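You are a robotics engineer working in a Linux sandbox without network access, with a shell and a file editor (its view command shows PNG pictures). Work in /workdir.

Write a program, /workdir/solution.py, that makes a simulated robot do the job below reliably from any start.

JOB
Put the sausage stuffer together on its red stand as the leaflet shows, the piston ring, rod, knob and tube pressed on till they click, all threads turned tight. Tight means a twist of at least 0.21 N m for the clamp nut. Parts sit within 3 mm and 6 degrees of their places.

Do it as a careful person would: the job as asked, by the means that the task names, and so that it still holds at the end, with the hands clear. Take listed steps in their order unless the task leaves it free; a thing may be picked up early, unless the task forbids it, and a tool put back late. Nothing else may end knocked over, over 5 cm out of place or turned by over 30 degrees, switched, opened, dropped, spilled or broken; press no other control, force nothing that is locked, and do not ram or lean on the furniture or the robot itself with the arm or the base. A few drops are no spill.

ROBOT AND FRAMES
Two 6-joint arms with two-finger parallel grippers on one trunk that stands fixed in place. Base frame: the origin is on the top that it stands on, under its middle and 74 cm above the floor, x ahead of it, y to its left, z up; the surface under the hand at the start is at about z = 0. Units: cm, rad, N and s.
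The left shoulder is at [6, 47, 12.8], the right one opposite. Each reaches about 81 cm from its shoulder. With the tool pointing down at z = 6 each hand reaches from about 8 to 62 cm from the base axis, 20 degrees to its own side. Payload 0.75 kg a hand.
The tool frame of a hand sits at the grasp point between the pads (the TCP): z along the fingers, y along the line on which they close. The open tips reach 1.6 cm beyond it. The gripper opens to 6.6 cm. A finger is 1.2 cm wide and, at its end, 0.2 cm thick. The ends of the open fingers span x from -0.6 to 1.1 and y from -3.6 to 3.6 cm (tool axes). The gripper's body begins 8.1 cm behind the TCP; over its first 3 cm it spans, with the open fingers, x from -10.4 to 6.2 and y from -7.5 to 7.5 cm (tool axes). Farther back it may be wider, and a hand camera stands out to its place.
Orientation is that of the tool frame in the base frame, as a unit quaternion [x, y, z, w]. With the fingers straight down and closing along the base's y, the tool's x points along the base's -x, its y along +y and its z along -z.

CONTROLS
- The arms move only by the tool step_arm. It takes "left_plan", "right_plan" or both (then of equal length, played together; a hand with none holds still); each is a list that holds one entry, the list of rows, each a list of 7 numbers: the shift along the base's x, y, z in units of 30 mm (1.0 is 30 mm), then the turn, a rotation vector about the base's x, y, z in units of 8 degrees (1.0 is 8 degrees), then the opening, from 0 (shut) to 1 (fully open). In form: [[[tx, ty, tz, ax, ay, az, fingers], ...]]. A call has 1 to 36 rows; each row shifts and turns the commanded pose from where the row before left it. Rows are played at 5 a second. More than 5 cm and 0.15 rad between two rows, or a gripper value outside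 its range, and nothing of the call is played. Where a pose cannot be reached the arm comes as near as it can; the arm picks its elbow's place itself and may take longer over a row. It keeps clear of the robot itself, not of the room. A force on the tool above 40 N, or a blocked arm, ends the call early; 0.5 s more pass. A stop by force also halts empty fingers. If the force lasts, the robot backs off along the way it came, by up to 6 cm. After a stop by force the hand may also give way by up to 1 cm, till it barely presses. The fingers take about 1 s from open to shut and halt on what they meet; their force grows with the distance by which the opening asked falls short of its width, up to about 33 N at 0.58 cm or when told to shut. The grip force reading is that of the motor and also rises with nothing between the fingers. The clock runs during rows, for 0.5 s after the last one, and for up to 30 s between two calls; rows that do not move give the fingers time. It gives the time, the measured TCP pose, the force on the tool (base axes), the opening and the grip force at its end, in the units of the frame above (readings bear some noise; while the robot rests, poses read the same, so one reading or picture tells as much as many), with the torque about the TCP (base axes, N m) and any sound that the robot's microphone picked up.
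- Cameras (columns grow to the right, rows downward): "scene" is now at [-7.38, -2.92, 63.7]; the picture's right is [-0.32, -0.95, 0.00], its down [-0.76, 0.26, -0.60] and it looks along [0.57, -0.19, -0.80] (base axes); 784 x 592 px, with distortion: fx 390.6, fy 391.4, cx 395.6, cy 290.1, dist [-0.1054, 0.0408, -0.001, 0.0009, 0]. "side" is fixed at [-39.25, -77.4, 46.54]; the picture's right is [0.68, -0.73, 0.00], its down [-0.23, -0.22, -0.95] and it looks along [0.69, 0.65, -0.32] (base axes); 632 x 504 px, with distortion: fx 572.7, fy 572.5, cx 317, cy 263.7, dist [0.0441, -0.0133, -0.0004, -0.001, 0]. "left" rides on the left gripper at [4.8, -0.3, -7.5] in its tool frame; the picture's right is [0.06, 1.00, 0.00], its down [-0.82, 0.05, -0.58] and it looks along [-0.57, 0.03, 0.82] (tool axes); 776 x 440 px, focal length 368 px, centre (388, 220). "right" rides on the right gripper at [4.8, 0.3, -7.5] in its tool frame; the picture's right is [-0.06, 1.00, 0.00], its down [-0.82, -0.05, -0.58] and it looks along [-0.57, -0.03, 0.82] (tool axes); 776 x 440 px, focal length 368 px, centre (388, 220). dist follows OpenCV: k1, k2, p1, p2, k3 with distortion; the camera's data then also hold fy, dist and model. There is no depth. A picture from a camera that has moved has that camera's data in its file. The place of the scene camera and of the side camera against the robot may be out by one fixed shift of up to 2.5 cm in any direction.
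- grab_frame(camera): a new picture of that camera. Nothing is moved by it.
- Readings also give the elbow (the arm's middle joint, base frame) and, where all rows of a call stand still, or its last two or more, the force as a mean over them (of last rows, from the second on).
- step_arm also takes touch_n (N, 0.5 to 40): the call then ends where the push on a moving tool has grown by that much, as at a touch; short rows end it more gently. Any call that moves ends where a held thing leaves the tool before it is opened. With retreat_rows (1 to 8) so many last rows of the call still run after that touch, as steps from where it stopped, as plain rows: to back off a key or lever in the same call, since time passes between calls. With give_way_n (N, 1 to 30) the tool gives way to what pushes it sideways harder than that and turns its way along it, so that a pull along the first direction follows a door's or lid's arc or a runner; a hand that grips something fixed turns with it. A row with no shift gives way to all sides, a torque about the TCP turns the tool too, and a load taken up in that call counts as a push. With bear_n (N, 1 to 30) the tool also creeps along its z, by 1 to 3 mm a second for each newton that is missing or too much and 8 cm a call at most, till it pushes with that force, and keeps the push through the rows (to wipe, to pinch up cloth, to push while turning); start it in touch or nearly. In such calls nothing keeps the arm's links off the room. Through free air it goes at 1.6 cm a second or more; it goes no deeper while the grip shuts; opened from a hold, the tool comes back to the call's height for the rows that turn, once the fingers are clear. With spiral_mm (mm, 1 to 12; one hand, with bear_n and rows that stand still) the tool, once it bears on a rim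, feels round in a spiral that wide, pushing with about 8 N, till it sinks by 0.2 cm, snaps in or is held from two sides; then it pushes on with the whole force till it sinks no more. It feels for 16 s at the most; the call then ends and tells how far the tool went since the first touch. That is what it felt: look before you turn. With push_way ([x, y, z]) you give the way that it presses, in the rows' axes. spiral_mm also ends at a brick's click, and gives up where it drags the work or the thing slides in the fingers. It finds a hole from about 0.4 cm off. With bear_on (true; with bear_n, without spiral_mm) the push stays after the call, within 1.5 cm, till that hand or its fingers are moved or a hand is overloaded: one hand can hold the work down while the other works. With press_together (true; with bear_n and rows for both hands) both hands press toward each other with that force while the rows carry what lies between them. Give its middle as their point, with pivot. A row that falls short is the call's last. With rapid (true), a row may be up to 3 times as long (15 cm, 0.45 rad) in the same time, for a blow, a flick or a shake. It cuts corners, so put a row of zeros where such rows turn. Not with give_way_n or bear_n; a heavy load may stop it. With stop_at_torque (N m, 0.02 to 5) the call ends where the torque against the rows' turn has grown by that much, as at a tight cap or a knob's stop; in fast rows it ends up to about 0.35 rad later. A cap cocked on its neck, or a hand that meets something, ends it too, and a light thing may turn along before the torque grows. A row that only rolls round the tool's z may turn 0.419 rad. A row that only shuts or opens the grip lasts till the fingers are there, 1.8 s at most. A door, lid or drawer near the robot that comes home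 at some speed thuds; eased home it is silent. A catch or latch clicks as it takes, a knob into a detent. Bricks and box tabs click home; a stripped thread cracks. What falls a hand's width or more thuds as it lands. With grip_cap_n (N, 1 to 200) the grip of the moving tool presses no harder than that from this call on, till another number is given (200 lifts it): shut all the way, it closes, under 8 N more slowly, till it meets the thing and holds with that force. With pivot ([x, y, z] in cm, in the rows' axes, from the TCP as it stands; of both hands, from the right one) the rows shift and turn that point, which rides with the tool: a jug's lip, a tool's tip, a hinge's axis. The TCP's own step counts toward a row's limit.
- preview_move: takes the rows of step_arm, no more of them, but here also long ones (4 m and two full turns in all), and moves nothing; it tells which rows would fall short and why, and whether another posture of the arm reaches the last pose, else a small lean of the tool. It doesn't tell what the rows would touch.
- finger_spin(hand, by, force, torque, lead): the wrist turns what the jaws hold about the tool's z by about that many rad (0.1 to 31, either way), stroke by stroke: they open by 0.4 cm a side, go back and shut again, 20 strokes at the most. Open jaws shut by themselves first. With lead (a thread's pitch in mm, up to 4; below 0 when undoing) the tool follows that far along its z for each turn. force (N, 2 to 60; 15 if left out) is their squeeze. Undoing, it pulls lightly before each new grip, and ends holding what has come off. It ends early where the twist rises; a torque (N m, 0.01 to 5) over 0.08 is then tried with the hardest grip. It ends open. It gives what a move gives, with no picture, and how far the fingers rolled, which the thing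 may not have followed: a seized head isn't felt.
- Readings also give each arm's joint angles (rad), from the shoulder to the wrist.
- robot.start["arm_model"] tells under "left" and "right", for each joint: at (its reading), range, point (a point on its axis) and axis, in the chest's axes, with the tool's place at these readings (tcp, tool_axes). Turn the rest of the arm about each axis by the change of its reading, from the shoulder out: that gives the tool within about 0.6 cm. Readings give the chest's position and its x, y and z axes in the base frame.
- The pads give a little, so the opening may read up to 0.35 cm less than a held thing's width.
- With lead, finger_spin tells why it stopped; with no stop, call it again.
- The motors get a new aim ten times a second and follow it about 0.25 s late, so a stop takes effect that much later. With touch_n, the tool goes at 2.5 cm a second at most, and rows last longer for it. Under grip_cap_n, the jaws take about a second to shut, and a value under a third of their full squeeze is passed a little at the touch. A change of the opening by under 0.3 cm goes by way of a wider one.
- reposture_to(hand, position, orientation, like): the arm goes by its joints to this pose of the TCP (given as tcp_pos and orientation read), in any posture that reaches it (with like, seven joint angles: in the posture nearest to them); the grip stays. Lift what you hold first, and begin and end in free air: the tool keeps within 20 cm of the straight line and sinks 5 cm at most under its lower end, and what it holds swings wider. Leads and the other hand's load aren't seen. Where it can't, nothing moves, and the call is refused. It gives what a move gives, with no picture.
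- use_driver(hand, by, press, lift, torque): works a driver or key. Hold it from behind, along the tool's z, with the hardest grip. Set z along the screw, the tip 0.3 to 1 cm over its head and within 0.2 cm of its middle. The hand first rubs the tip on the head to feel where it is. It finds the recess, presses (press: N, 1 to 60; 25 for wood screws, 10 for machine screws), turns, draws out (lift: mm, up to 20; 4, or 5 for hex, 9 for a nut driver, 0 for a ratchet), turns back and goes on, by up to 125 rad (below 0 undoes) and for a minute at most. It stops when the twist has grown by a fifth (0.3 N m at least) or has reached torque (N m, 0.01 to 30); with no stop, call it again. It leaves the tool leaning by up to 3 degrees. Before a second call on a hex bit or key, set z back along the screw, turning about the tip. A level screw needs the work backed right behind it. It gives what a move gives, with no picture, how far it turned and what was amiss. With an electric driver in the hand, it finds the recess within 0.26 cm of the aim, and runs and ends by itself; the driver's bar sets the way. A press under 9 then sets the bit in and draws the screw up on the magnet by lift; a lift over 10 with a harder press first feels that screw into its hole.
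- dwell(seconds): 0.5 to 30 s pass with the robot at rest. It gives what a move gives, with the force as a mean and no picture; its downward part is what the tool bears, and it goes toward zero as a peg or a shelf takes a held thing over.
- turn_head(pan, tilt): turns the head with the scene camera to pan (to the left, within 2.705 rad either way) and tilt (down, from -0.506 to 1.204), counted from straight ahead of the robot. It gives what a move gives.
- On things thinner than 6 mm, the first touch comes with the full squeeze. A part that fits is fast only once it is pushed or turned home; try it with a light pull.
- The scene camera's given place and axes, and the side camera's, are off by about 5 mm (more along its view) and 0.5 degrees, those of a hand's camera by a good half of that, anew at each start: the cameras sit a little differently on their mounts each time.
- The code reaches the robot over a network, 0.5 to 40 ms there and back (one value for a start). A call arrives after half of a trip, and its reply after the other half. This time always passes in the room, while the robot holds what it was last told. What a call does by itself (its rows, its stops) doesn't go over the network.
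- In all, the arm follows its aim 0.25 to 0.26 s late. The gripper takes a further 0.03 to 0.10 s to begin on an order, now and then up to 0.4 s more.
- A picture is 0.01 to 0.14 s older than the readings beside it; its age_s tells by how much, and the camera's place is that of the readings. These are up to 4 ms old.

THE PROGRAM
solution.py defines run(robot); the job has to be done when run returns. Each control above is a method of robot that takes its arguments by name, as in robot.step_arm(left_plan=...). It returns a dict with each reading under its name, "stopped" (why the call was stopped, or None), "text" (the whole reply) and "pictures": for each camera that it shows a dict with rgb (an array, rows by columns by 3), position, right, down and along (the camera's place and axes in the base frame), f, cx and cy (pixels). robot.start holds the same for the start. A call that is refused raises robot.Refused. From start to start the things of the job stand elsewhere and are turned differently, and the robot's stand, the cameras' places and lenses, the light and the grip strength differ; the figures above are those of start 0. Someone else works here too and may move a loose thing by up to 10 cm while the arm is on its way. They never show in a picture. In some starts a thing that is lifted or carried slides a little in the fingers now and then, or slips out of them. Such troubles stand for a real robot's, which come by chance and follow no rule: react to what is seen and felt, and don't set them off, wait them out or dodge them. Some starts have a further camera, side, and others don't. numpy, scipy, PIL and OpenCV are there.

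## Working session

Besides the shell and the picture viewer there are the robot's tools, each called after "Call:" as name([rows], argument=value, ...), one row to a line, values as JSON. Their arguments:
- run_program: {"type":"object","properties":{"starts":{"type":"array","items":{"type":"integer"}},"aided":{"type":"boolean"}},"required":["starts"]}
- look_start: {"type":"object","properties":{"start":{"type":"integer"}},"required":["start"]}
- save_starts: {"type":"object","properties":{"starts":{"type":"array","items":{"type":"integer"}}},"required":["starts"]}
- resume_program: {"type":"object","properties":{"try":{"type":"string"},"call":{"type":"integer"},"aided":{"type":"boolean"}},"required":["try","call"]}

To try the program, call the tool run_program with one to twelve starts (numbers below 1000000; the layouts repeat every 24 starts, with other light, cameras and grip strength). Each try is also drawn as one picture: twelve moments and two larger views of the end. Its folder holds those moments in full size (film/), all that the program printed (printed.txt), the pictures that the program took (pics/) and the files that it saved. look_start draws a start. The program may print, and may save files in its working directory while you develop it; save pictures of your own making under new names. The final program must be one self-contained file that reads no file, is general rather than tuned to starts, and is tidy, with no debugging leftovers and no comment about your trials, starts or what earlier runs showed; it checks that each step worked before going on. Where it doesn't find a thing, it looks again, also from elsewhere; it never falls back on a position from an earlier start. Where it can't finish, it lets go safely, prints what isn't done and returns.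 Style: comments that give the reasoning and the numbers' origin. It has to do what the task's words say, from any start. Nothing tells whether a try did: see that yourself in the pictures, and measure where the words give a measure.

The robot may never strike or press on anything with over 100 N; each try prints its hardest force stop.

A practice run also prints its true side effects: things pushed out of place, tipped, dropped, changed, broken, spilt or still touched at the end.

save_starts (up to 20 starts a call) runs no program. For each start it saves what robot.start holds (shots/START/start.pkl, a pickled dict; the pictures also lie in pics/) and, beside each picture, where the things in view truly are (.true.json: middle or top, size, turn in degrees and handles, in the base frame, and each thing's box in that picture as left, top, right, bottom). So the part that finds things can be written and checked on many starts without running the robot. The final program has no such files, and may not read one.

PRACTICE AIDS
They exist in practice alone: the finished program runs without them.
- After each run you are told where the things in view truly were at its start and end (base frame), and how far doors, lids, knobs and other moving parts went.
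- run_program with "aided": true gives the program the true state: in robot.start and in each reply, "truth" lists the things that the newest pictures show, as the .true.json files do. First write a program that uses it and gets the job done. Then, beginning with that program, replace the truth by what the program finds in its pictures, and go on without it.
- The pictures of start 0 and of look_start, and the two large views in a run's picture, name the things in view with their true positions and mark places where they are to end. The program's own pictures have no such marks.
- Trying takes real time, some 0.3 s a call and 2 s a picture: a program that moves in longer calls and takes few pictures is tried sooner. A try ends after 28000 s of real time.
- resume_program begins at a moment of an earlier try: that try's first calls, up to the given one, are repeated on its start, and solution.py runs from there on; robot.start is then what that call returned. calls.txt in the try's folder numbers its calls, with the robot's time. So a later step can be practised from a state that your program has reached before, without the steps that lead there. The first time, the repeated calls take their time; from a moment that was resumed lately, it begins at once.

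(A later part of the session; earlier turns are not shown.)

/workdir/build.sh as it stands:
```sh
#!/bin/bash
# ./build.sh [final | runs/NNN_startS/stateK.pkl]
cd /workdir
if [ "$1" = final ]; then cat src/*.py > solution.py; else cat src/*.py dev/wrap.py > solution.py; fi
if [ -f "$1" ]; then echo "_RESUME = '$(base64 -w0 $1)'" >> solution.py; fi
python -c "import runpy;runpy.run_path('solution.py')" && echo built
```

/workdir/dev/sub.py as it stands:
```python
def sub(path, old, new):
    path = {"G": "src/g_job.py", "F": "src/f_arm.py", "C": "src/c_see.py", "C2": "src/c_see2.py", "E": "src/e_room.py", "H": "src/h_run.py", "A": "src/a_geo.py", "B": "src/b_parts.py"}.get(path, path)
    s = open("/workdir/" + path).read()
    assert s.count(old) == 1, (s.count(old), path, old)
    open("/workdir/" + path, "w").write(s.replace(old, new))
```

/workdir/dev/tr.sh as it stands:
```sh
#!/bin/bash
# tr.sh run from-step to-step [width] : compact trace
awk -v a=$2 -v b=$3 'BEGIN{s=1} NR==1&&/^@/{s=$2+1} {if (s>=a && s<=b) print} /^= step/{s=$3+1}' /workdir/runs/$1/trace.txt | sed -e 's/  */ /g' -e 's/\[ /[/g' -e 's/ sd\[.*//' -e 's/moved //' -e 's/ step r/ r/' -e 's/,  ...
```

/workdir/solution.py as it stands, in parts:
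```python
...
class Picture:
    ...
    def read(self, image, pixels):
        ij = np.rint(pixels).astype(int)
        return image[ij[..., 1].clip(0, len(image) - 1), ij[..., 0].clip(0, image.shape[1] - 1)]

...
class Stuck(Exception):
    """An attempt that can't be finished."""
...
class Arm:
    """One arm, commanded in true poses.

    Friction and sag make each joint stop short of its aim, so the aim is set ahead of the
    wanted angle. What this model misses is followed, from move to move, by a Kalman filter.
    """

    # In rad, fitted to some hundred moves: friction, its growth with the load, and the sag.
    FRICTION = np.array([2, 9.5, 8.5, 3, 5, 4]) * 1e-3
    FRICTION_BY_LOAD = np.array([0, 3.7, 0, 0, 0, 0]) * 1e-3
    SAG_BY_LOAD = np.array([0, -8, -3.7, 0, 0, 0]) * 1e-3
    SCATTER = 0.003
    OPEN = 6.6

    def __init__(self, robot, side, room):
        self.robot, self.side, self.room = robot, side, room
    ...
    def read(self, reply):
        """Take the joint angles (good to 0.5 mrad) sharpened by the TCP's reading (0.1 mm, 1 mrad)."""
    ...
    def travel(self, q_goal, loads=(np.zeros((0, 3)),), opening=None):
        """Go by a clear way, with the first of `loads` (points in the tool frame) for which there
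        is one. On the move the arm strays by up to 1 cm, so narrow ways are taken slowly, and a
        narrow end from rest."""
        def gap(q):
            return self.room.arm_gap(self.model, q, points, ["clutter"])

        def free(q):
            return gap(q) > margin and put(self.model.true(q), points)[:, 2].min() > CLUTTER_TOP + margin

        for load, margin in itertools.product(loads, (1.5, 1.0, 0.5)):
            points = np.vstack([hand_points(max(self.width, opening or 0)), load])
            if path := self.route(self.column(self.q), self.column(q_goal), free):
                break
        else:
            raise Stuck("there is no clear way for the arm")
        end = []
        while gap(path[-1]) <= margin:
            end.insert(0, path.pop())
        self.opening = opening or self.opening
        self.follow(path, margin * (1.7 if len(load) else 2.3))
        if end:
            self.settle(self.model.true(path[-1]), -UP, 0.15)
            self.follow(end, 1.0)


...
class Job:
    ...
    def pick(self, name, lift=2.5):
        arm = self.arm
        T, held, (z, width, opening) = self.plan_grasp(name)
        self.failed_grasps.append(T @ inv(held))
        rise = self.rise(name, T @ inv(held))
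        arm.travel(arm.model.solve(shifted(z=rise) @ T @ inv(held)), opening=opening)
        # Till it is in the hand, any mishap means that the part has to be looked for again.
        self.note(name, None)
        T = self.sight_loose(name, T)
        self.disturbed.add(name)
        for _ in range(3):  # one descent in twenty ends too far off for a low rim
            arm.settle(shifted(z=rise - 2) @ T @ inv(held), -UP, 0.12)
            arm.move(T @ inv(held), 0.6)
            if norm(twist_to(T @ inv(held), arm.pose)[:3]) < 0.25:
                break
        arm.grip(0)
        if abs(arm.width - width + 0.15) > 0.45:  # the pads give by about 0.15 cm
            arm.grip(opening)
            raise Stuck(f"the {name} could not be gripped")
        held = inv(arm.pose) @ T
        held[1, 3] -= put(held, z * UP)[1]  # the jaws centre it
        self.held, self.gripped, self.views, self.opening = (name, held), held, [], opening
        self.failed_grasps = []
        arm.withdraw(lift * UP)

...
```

View /workdir/v/a.png

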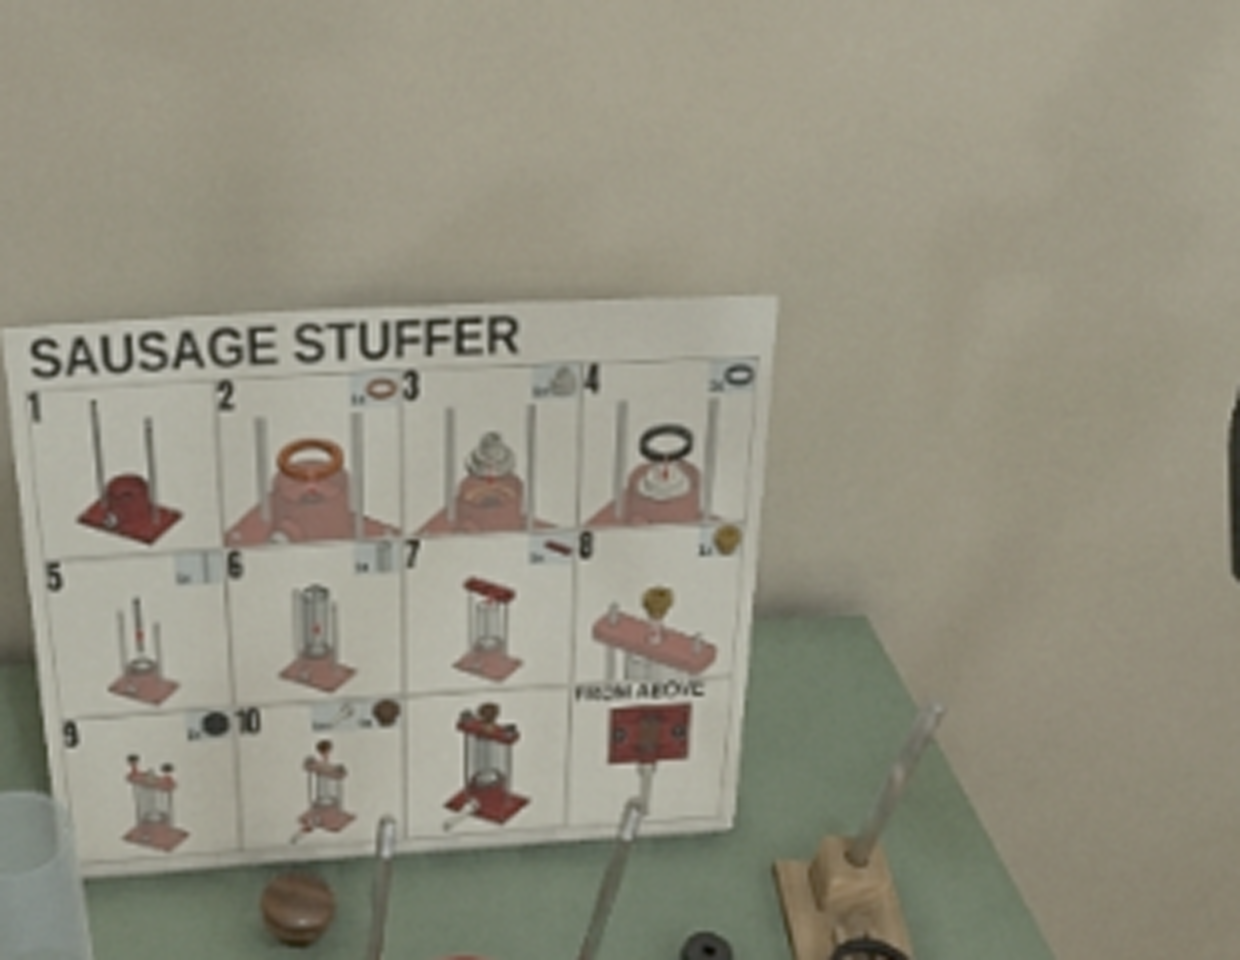

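```bash
cd /workdir && cat runs/029_*/trace.txt runs/030_*/trace.txt | grep -o "heard: [a-z, ]*" | sort | uniq -c; dev/tr.sh 030_start164 14 16 150 | grep -v "fit \|settled" | sed -e 's/p\[[^]]*\] F\[[^]]*\] //' | head -90
```

```text
     96 heard: snap
      1 heard: thud 
> tighten [nut 2]
> sight_nut [nut 2]
 #379 t545.7 r2 Mz-0.01 q6 2.796 w4.55 g0.0 
 #380 t547.3 r4 Mz0.01 q6 2.796 w4.55 g0.1 
 #381 pic truth [(nut [0.0 5.38 19.7] 0 151.0) (nut [0.0 -5.42 19.7] 0 -176.0)]
< sight_nut (array([31.76 -10.61 19.11]) np.float64(0.31158104671000686))
 #382 t548.4 r2 Mz0.01 q6 2.796 w4.55 g0.1 
 #383 t549.4 r2 Mz0.01 q6 2.796 w4.55 g0.2 
 #384 t550.4 r2 Mz-0.02 q6 2.796 w4.55 g0.1 
 #385 t552.9 r10 Mz0.01 q6 -1.185 w4.55 g0.0 
 #386 t553.6 r1 Mz0.03 q6 -1.19 w4.55 g0.1 
 #387 t554.6 r2 Mz-0.01 q6 -1.19 w2.87 g32.8 
 #388 t555.4 r1 Mz-0.05 q6 -1.19 w2.87 g32.7 
 #389 t562.7 r34 {stop_at_torque: 0.3} Mz0.08 q6 2.8 w2.87 g32.8 
 #390 t563.6 r2 Mz0.03 q6 2.801 w4.55 g0.2 
 #391 t564.4 r1 Mz-0.04 q6 2.801 w4.55 g0.2 
 #392 t565.4 r2 Mz-0.05 q6 2.801 w4.55 g0.1 
 #393 t567.9 r10 Mz0.01 q6 -1.178 w4.55 g0.0 
 #394 t568.6 r1 Mz-0.04 q6 -1.192 w4.55 g0.1 
 #395 t569.6 r2 Mz0.01 q6 -1.192 w2.78 g32.0 
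 #396 t570.3 r1 Mz0.02 q6 -1.192 w2.78 g33.0 
 #397 t573.4 r34 {stop_at_torque: 0.3} Mz-0.09 q6 -0.234 w2.78 g33.2 stopped in row 9 : the torque grew by the a
 #398 t574.2 r1 Mz0.18 q6 -0.223 w2.78 g33.2 
 #399 t574.9 r1 Mz0.34 q6 -0.195 w2.78 g33.1 
 #400 t575.6 r1 Mz0.42 q6 -0.166 w2.78 g33.0 
> sight_nut [nut 2]
 #401 t576.6 r2 Mz-0.05 q6 -0.169 w4.58 g0.1 
 #402 t578.2 r4 Mz-0.05 q6 -0.173 w4.58 g0.2 
 #403 pic truth [(nut [0.0 5.38 19.6] 0 -147.0) (nut [0.0 -5.42 19.7] 0 -176.0)]
< sight_nut (array([31.61 -10.79 18.83]) np.float64(0.06803295943247178))
= step 14 (tighten nut 2) done at call 403
> tighten [nut 1]
> sight_nut [nut 1]
 #404 t579.4 r2 Mz-0.05 q6 -0.178 w4.58 g0.0 
 #405 t581.8 r8 Mz-0.03 q6 -0.185 w4.58 g0.0 
 #406 pic truth [(nut [0.0 5.38 19.6] 0 -147.0) (nut [0.0 -5.42 19.7] 0 -176.0)]
< sight_nut (array([31.46 -21.61 19.17]) np.float64(0.366304000324682))
 #407 t583.0 r2 Mz-0.01 q6 -0.188 w4.58 g0.0 
 #408 t583.9 r2 Mz0.01 q6 -0.19 w4.58 g0.0 
 #409 t585.3 r4 Mz-0.01 q6 -0.194 w4.58 g0.0 
 #410 t586.6 r4 Mz-0.03 q6 -0.19 w4.58 g0.0 
 #411 t587.5 r2 Mz0.01 q6 -0.19 w4.58 g0.1 
 #412 t588.8 r3 Mz-0.03 q6 -1.199 w4.58 g0.0 
 #413 t589.6 r1 Mz0.04 q6 -1.208 w4.58 g0.0 
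 #414 t590.9 r4 Mz-0.03 q6 -1.199 w4.58 g0.0 
 #415 t592.3 r4 Mz-0.02 q6 -1.21 w4.58 g0.1 
 #416 t593.6 r4 Mz-0.04 q6 -1.206 w4.58 g0.0 
 #417 t595.0 r4 Mz0.0 q6 -1.201 w4.58 g0.0 
 #418 t596.4 r2 Mz0.03 q6 -1.199 w2.78 g32.8 
 #419 t597.2 r1 Mz-0.01 q6 -1.199 w2.78 g32.8 
 #420 t607.0 r34 {stop_at_torque: 0.3} Mz-0.35 q6 2.445 w2.75 g33.3 stopped in row 32 : the torque grew by the am
 #421 t607.8 r1 Mz0.21 q6 2.44 w2.75 g32.9 
 #422 t608.5 r1 Mz0.39 q6 2.459 w2.75 g33.2 
 #423 t609.3 r1 Mz0.35 q6 2.496 w2.75 g33.1 
 #424 t610.0 r1 Mz0.37 q6 2.532 w2.75 g32.7 
 #425 t610.8 r1 Mz0.38 q6 2.569 w2.75 g33.5 
 #426 t611.5 r1 Mz0.39 q6 2.602 w2.75 g33.3 
> sight_nut [nut 1]
 #427 t612.5 r2 Mz-0.02 q6 2.583 w4.55 g0.0 
 #428 t614.1 r4 Mz-0.07 q6 2.58 w4.55 g0.2 
 #429 pic truth [(nut [0.0 5.38 19.6] 0 -146.0) (nut [0.0 -5.42 19.6] 0 -29.0)]
< sight_nut (array([31.58 -21.42 18.97]) np.float64(0.20204645070862526))
= step 15 (tighten nut 1) done at call 429
> tighten [nut 2]
> sight_nut [nut 2]
 #430 t615.3 r2 Mz-0.04 q6 2.555 w4.55 g0.1 
 #431 t617.5 r7 Mz0.05 q6 2.557 w4.55 g0.0 
 #432 pic truth [(nut [0.0 5.38 19.6] 0 -146.0) (nut [0.0 -5.42 19.6] 0 -29.0)]
< sight_nut (array([31.71 -10.62 18.93]) np.float64(0.1515263833638194))
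 #433 t618.6 r2 Mz0.0 q6 2.536 w4.55 g0.1 
 #434 t619.6 r2 Mz0.02 q6 2.536 w4.55 g0.1 
 #435 t620.5 r2 Mz-0.01 q6 2.512 w4.55 g0.0 
 #436 t623.1 r10 Mz0.01 q6 -1.216 w4.55 g0.0 
 #437 t623.8 r1 Mz-0.02 q6 -1.223 w4.55 g0.0 
 #438 t624.8 r2 Mz-0.15 q6 -1.234 w2.87 g32.9 
 #439 t625.5 r1 Mz-0.11 q6 -1.239 w2.87 g33.4 
 #440 t626.5 r34 {stop_at_torque: 0.3} Mz-0.43 q6 -1.175 w2.9 g33.5 stopped in row 3 : the torque grew by the a
 #441 t627.3 r1 Mz0.03 q6 -1.183 w2.87 g32.7 
 #442 t628.0 r1 Mz0.39 q6 -1.171 w2.9 g33.0 
 #443 t628.9 r1 Mz0.41 q6 -1.134 w2.87 g32.7 
> sight_nut [nut 2]
 #444 t629.8 r2 Mz-0.03 q6 -1.166 w4.58 g0.1 
 #445 t631.5 r4 Mz0.03 q6 -1.168 w4.58 g0.0 
 #446 pic truth [(nut [0.0 5.38 19.6] 0 -146.0) (nut [0.0 -5.42 19.6] 0 -29.0)]
< sight_nut (array([31.72 -10.85 18.92]) np.float64(0.15994595519591925))
= step 16 (tighten nut 2) done at call 446
```

```bash
cd /workdir && cat > /tmp/e.py <<'EOF'
exec(open('/workdir/dev/sub.py').read())
sub("G","# one descent in twenty ends too far off for a low rim","# a joint that sticks can take the descent too far off for a low rim")
sub("F","# In rad, fitted to some hundred moves: friction, its growth with the load, and the sag.","# In rad, from the gap between aim and reading: friction, its growth with the load, and the sag.")
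sub("F","""        for load, margin in itertools.product(loads, (1.5, 1.0, 0.5)):""","""        if q_goal is None:
            raise Stuck("a pose is out of reach")
        for load, margin in itertools.product(loads, (1.5, 1.0, 0.5)):""")
EOF
python /tmp/e.py && ./build.sh final && python - <<'EOF'
import ast,re,collections
s=open('/workdir/solution.py').read(); t=ast.parse(s)
defs=[n.name for n in ast.walk(t) if isinstance(n,(ast.FunctionDef,ast.ClassDef))]
names=collections.Counter([n.id for n in ast.walk(t) if isinstance(n,ast.Name) and isinstance(n.ctx,ast.Load)]+[n.attr for n in ast.walk(t) if isinstance(n,ast.Attribute) and isinstance(n.ctx,ast.Load)])
print('unused defs',[d for d in defs if not names[d]])
print('unused stores',sorted({n.id for n in ast.walk(t) if isinstance(n,ast.Name) and isinstance(n.ctx,ast.Store) and not names[n.id]}|{n.attr for n in ast.walk(t) if isinstance(n,ast.Attribute) and isinstance(n.ctx,ast.Store) and not names[n.attr]}))
for f in ast.walk(t):
    if isinstance(f,ast.FunctionDef):
        loads={n.id for n in ast.walk(f) if isinstance(n,ast.Name) and isinstance(n.ctx,ast.Load)}
        st={n.id for n in ast.walk(f) if isinstance(n,ast.Name) and isinstance(n.ctx,ast.Store)}|{a.arg for a in f.args.args}
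        u=st-loads-{'_','self'}
        if u: print(f.name,u)
L=[len(l) for l in s.split('\n')]; print(len(L),max(L),sum(x>110 for x in L),sum(x>120 for x in L))
EOF
```

```text
built
unused defs ['__init__', '__init__', '__init__', '__init__', '__init__', '__init__', '__init__', '__init__', '__init__', 'calibrate', 'survey', 'fit_seal', 'fit_piston', 'fit_ring', 'fit_rod', 'fit_barrel', 'fit_yoke', 'fit_bush', 'fit_nut', 'fit_knob', 'fit_tube', 'run_down', 'tighten']
unused stores ['_']
edges {'eye'}
edges {'eye'}
hit {'eye'}
1889 125 23 3
```

Call:
run_program(starts=[168,169,170,171,172,173,174,175,176,177,178,179])

```text
start 168: the simulator could not run this start; take another

start 169: the simulator could not run this start; take another

start 170: the simulator could not run this start; take another

start 171: the simulator could not run this start; take another

start 172: the simulator could not run this start; take another

start 173: the simulator could not run this start; take another

start 174: the simulator could not run this start; take another

start 175: the simulator could not run this start; take another

start 176: the simulator could not run this start; take another

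start 177: the simulator could not run this start; take another

start 178: the program ran to its end; ended at 265 s after 114 calls; force stops 0; side effects: none; picture: runs/031_start178/film.png
truly, at the start (base frame, cm): base seal middle [30.9, -43.6, 2.0], turned 93.0 degrees; stuffer barrel middle [37.5, 4.6, 6.3], turned 179.0 degrees; piston middle [46.9, 4.6, 1.7], turned 31.0 degrees; yoke bar middle [27.0, -31.5, 0.6], turned -9.0 degrees; guide bush middle [20.3, -20.2, 1.0], turned 171.0 degrees; piston ring middle [40.2, -43.0, 2.1], turned 93.0 degrees; push rod middle [47.7, -42.6, 8.3], turned 93.0 degrees; clamp nut middle [18.6, -12.6, 0.8], turned 112.0 degrees; clamp nut middle [30.4, -6.1, 0.8], turned -166.0 degrees; palm knob middle [12.4, -0.2, 1.7], turned 1.0 degrees; stuffing tube middle [44.0, -23.0, 1.2], turned -58.0 degrees; walnut base middle [32.4, 46.7, 5.7], turned -90.0 degrees; candle cup middle [45.4, 39.2, 1.6], turned 90.0 degrees; leaflet middle [62.3, 46.7, 13.3], turned -90.0 degrees; parts rest middle [38.7, -43.1, 1.9], turned 3.0 degrees; candle middle [36.9, 72.0, 4.4], turned 90.0 degrees
truly, at the end (base frame, cm): base seal middle [35.9, -15.9, 4.9], turned 133.0 degrees; stuffer barrel middle [37.5, 4.6, 6.3], turned 179.0 degrees; piston middle [46.8, 6.3, 1.7], turned 46.0 degrees; yoke bar middle [27.0, -31.5, 0.6], turned -9.0 degrees; guide bush middle [20.3, -20.2, 1.0], turned 171.0 degrees; piston ring middle [40.2, -43.0, 2.1], turned 93.0 degrees; push rod middle [47.7, -42.6, 8.3], turned 93.0 degrees; clamp nut middle [18.6, -12.6, 0.8], turned 112.0 degrees; clamp nut middle [30.4, -6.1, 0.8], turned -166.0 degrees; palm knob middle [12.4, -0.2, 1.7], turned 1.0 degrees; stuffing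 tube middle [44.0, -23.0, 1.2], turned -58.0 degrees; walnut base middle [32.4, 46.7, 5.7], turned -90.0 degrees; candle cup middle [45.4, 39.2, 1.6], turned 90.0 degrees; parts rest middle [38.7, -43.1, 1.9], turned 3.0 degrees; leaflet middle [62.3, 46.7, 13.3], turned -90.0 degrees; candle middle [36.9, 72.0, 4.4], turned 90.0 degrees
mount piston: there is nothing between the fingers
mount piston: the piston can't be reached
mount piston: the arm ran into something
mount piston: the arm ran into something
mount piston: the piston can't be reached
mount piston: the arm ran into something
mount piston: the arm ran into something
mount piston: the arm ran into something
mount piston: the arm ran into something
mount piston: the arm ran into something
Not done: mount piston, mount ring, mount rod, mount barrel, mount yoke, mount bush, mount nut 1, run_down nut 1, mount nut 2, run_down nut 2, tighten nut 2, tighten nut 1, tighten nut 2, mount knob, mount tube

start 179: the program ran to its end; ended at 360 s after 250 calls; force stops 0; side effects: none; picture: runs/031_start179/film.png
truly, at the start (base frame, cm): base seal middle [26.1, -42.1, 2.0], turned 99.0 degrees; stuffer barrel middle [24.8, -0.8, 6.3], turned -167.0 degrees; piston middle [35.1, 0.8, 1.7], turned -25.0 degrees; yoke bar middle [18.2, -30.6, 0.6], turned -4.0 degrees; guide bush middle [47.3, -1.5, 1.0], turned 161.0 degrees; piston ring middle [35.3, -40.7, 2.1], turned 99.0 degrees; push rod middle [42.8, -39.6, 8.3], turned 99.0 degrees; clamp nut middle [15.6, 10.0, 0.8], turned 125.0 degrees; clamp nut middle [25.3, -17.5, 0.8], turned 38.0 degrees; palm knob middle [46.3, 8.7, 1.7], turned -58.0 degrees; stuffing tube middle [42.8, -27.4, 1.2], turned -36.0 degrees; walnut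 base middle [32.4, 46.7, 5.7], turned -90.0 degrees; parts rest middle [33.9, -40.9, 1.9], turned 9.0 degrees; candle cup middle [45.4, 39.2, 1.6], turned 90.0 degrees; candle middle [29.9, 72.0, 4.4], turned 90.0 degrees; candle middle [36.9, 72.0, 4.4], turned 90.0 degrees
truly, at the end (base frame, cm): base seal middle [36.0, -15.8, 4.9], turned -155.0 degrees; stuffer barrel middle [35.9, -15.8, 11.4], turned -176.0 degrees; piston middle [35.9, -15.8, 6.8], turned -14.0 degrees; yoke bar middle [36.0, -15.7, 18.2], turned 90.0 degrees; guide bush middle [44.4, 2.9, 1.0], turned 163.0 degrees; piston ring middle [35.9, -15.8, 6.4], turned -2.0 degrees; push rod middle [35.9, -15.8, 14.4], turned 137.0 degrees; clamp nut middle [15.6, 10.0, 0.8], turned 125.0 degrees; clamp nut middle [25.3, -17.5, 0.8], turned 38.0 degrees; palm knob middle [46.3, 8.7, 1.7], turned -58.0 degrees; stuffing tube middle [42.8, -27.4, 1.2], turned -36.0 degrees; knobbly antler crown middle [46.9, 16.5, 1.3], turned 90.0 degrees; leaflet middle [62.3, -15.8, 13.3], turned -90.0 degrees; antler sleeve middle [39.4, 16.5, 1.7], turned -170.0 degrees; antler sleeve middle [32.4, 16.5, 1.7], turned 140.0 degrees; drip pan middle [43.4, 24.7, 0.6], turned 90.0 degrees
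mount bush: the bush has been moved
mount bush: there is no clear way for the arm
mount bush: there is no clear way for the arm
mount bush: there is no clear way for the arm
mount bush: there is no clear way for the arm
mount bush: there is no clear way for the arm
mount bush: there is no clear way for the arm
mount bush: there is no clear way for the arm
mount bush: there is no clear way for the arm
mount bush: there is no clear way for the arm
leave: there is no clear way for the arm
leave: there is no clear way for the arm
leave: there is no clear way for the arm
leave: there is no clear way for the arm
leave: there is no clear way for the arm
leave: there is no clear way for the arm
leave: there is no clear way for the arm
leave: there is no clear way for the arm
leave: there is no clear way for the arm
leave: there is no clear way for the arm
Not done: mount bush, mount nut 1, run_down nut 1, mount nut 2, run_down nut 2, tighten nut 2, tighten nut 1, tighten nut 2, mount knob, mount tube, leave
```

```bash
cd /workdir; df -h /workdir /tmp | cat; du -sh runs; ls runs | tail -14; ls runs/031_start178 runs/031_start178/pics | head -50; sed -n 60,114p runs/031_start178/calls.txt | cut -c1-220
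```

```text
Filesystem      Size  Used Avail Use% Mounted on
/dev/vda        252G   10G   72G  13% /
/dev/vda        252G   10G   72G  13% /
8.3G	runs
030_start166
030_start167
031_start168
031_start169
031_start170
031_start171
031_start172
031_start173
031_start174
031_start175
031_start176
031_start177
031_start178
031_start179
runs/031_start178:
calls.txt
film
film.png
pics
printed.txt
solution.py

runs/031_start178/pics:
000_left.json
000_left.png
000_right.json
000_right.png
000_scene.json
000_scene.png
000_side.json
000_side.png
001_scene.json
001_scene.png
003_right.json
003_right.png
006_right.json
006_right.png
008_right.json
008_right.png
010_right.json
010_right.png
013_right.json
013_right.png
015_right.json
015_right.png
018_right.json
018_right.png
020_right.json
020_right.png
023_right.json
023_right.png
025_right.json
025_right.png
028_right.json
028_right.png
030_right.json
030_right.png
033_right.json
033_right.png
035_right.json
035_right.png
038_right.json
038_right.png
043_right.json
60 122.1 s grab_frame
61 123.3 s step_arm
62 127.2 s step_arm
63 127.3 s grab_frame
64 137.3 s step_arm
65 138.0 s step_arm
66 140.4 s step_arm
67 140.4 s grab_frame
68 141.7 s step_arm
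69 145.6 s step_arm
70 145.6 s grab_frame
71 154.3 s step_arm
72 154.3 s grab_frame
73 164.6 s step_arm
74 165.4 s step_arm
75 166.8 s step_arm
76 168.3 s step_arm
77 170.7 s step_arm
78 170.7 s grab_frame
79 172.0 s step_arm
80 175.9 s step_arm
81 175.9 s grab_frame
82 186.8 s step_arm
83 187.5 s step_arm
84 189.9 s step_arm
85 189.9 s grab_frame
86 191.2 s step_arm
87 195.1 s step_arm
88 195.1 s grab_frame
89 206.3 s step_arm
90 207.0 s step_arm
91 209.3 s step_arm
92 209.4 s grab_frame
93 210.6 s step_arm
94 214.5 s step_arm
95 214.5 s grab_frame
96 226.0 s step_arm
97 226.7 s step_arm
98 228.2 s step_arm
99 229.8 s step_arm
100 232.1 s step_arm
101 232.1 s grab_frame
102 233.4 s step_arm
103 237.4 s step_arm
104 237.4 s grab_frame
105 249.1 s step_arm
106 249.9 s step_arm
107 251.2 s step_arm
108 252.8 s step_arm
109 254.4 s step_arm
110 255.7 s step_arm
111 258.1 s step_arm
112 258.1 s grab_frame
113 259.3 s step_arm
114 264.6 s step_arm
```

View /workdir/runs/031_start178/film.png

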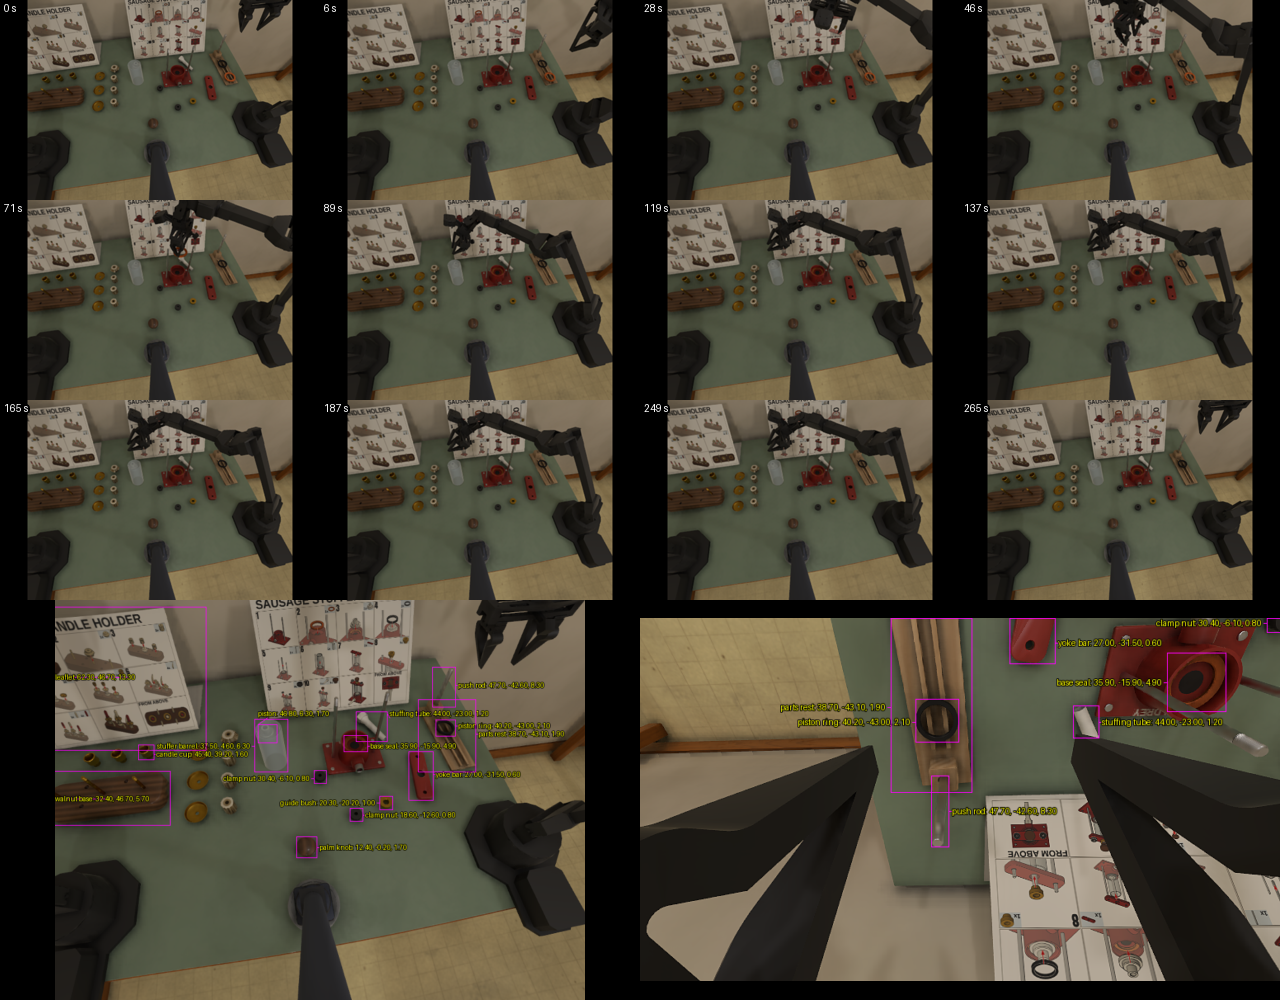

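View /workdir/runs/031_start179/film.png

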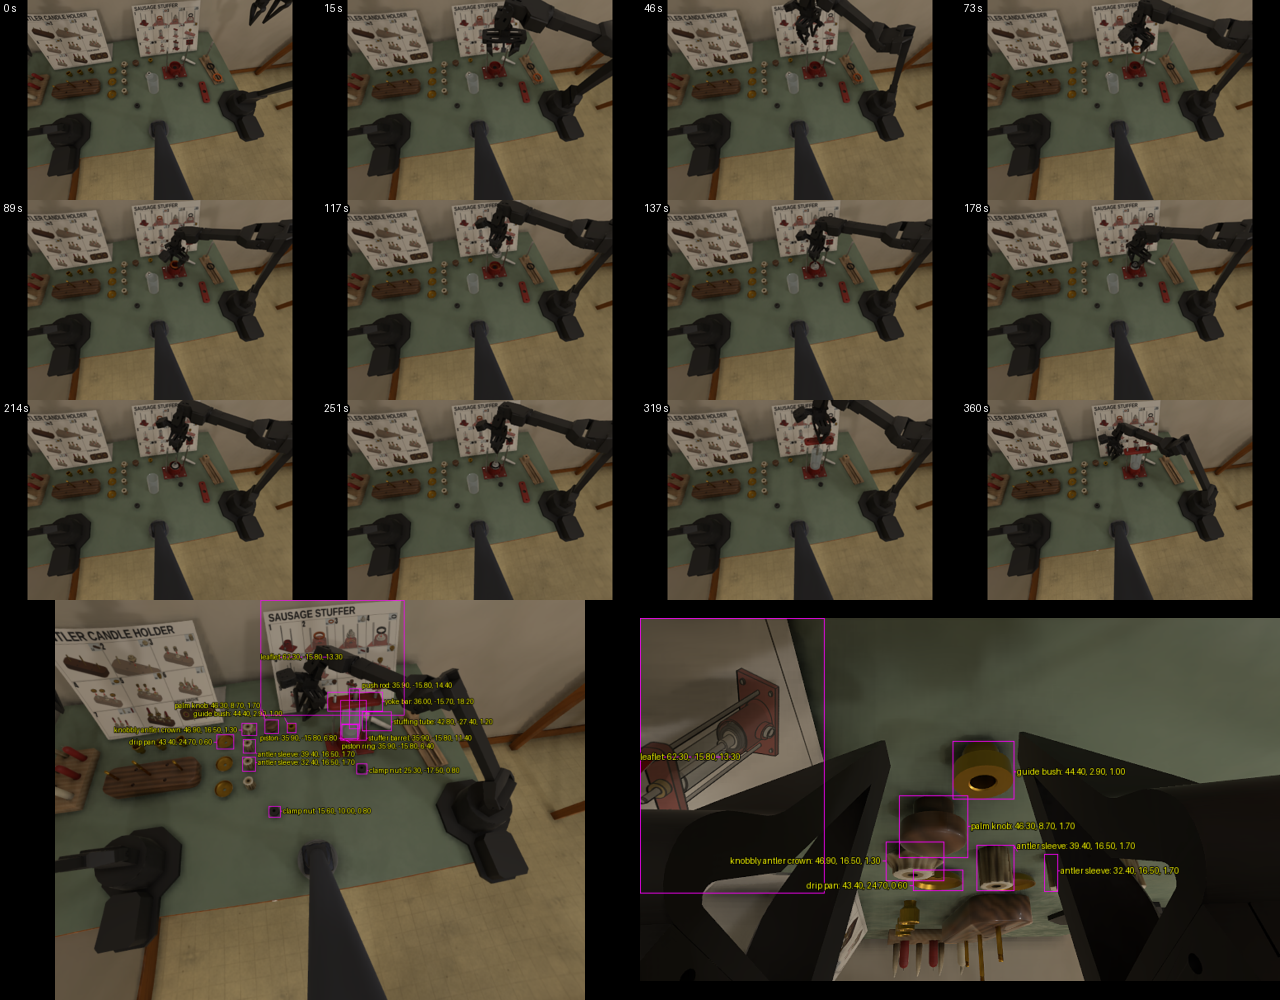

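```bash
cd /workdir; ls runs | tail -30; ls runs/031_start168 runs/031_start178; cat runs/031_start178/printed.txt; cat runs/031_start179/printed.txt; wc -l src/*.py
```

```text
029_start150
029_start151
029_start152
029_start153
029_start154
029_start155
030_start156
030_start157
030_start158
030_start159
030_start160
030_start161
030_start162
030_start163
030_start164
030_start165
030_start166
030_start167
031_start168
031_start169
031_start170
031_start171
031_start172
031_start173
031_start174
031_start175
031_start176
031_start177
031_start178
031_start179
runs/031_start168:
pics
printed.txt
solution.py

runs/031_start178:
calls.txt
film
film.png
pics
printed.txt
solution.py
mount piston: there is nothing between the fingers
mount piston: the piston can't be reached
mount piston: the arm ran into something
mount piston: the arm ran into something
mount piston: the piston can't be reached
mount piston: the arm ran into something
mount piston: the arm ran into something
mount piston: the arm ran into something
mount piston: the arm ran into something
mount piston: the arm ran into something
Not done: mount piston, mount ring, mount rod, mount barrel, mount yoke, mount bush, mount nut 1, run_down nut 1, mount nut 2, run_down nut 2, tighten nut 2, tighten nut 1, tighten nut 2, mount knob, mount tube
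mount bush: the bush has been moved
mount bush: there is no clear way for the arm
mount bush: there is no clear way for the arm
mount bush: there is no clear way for the arm
mount bush: there is no clear way for the arm
mount bush: there is no clear way for the arm
mount bush: there is no clear way for the arm
mount bush: there is no clear way for the arm
mount bush: there is no clear way for the arm
mount bush: there is no clear way for the arm
leave: there is no clear way for the arm
leave: there is no clear way for the arm
leave: there is no clear way for the arm
leave: there is no clear way for the arm
leave: there is no clear way for the arm
leave: there is no clear way for the arm
leave: there is no clear way for the arm
leave: there is no clear way for the arm
leave: there is no clear way for the arm
leave: there is no clear way for the arm
Not done: mount bush, mount nut 1, run_down nut 1, mount nut 2, run_down nut 2, tighten nut 2, tighten nut 1, tighten nut 2, mount knob, mount tube, leave
  196 src/a_geo.py
   53 src/b_parts.py
  152 src/c_see.py
  232 src/c_see2.py
   71 src/d_kin.py
   83 src/d_kin2.py
   93 src/e_room.py
  257 src/f_arm.py
  737 src/g_job.py
   14 src/h_run.py
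 1888 total
```

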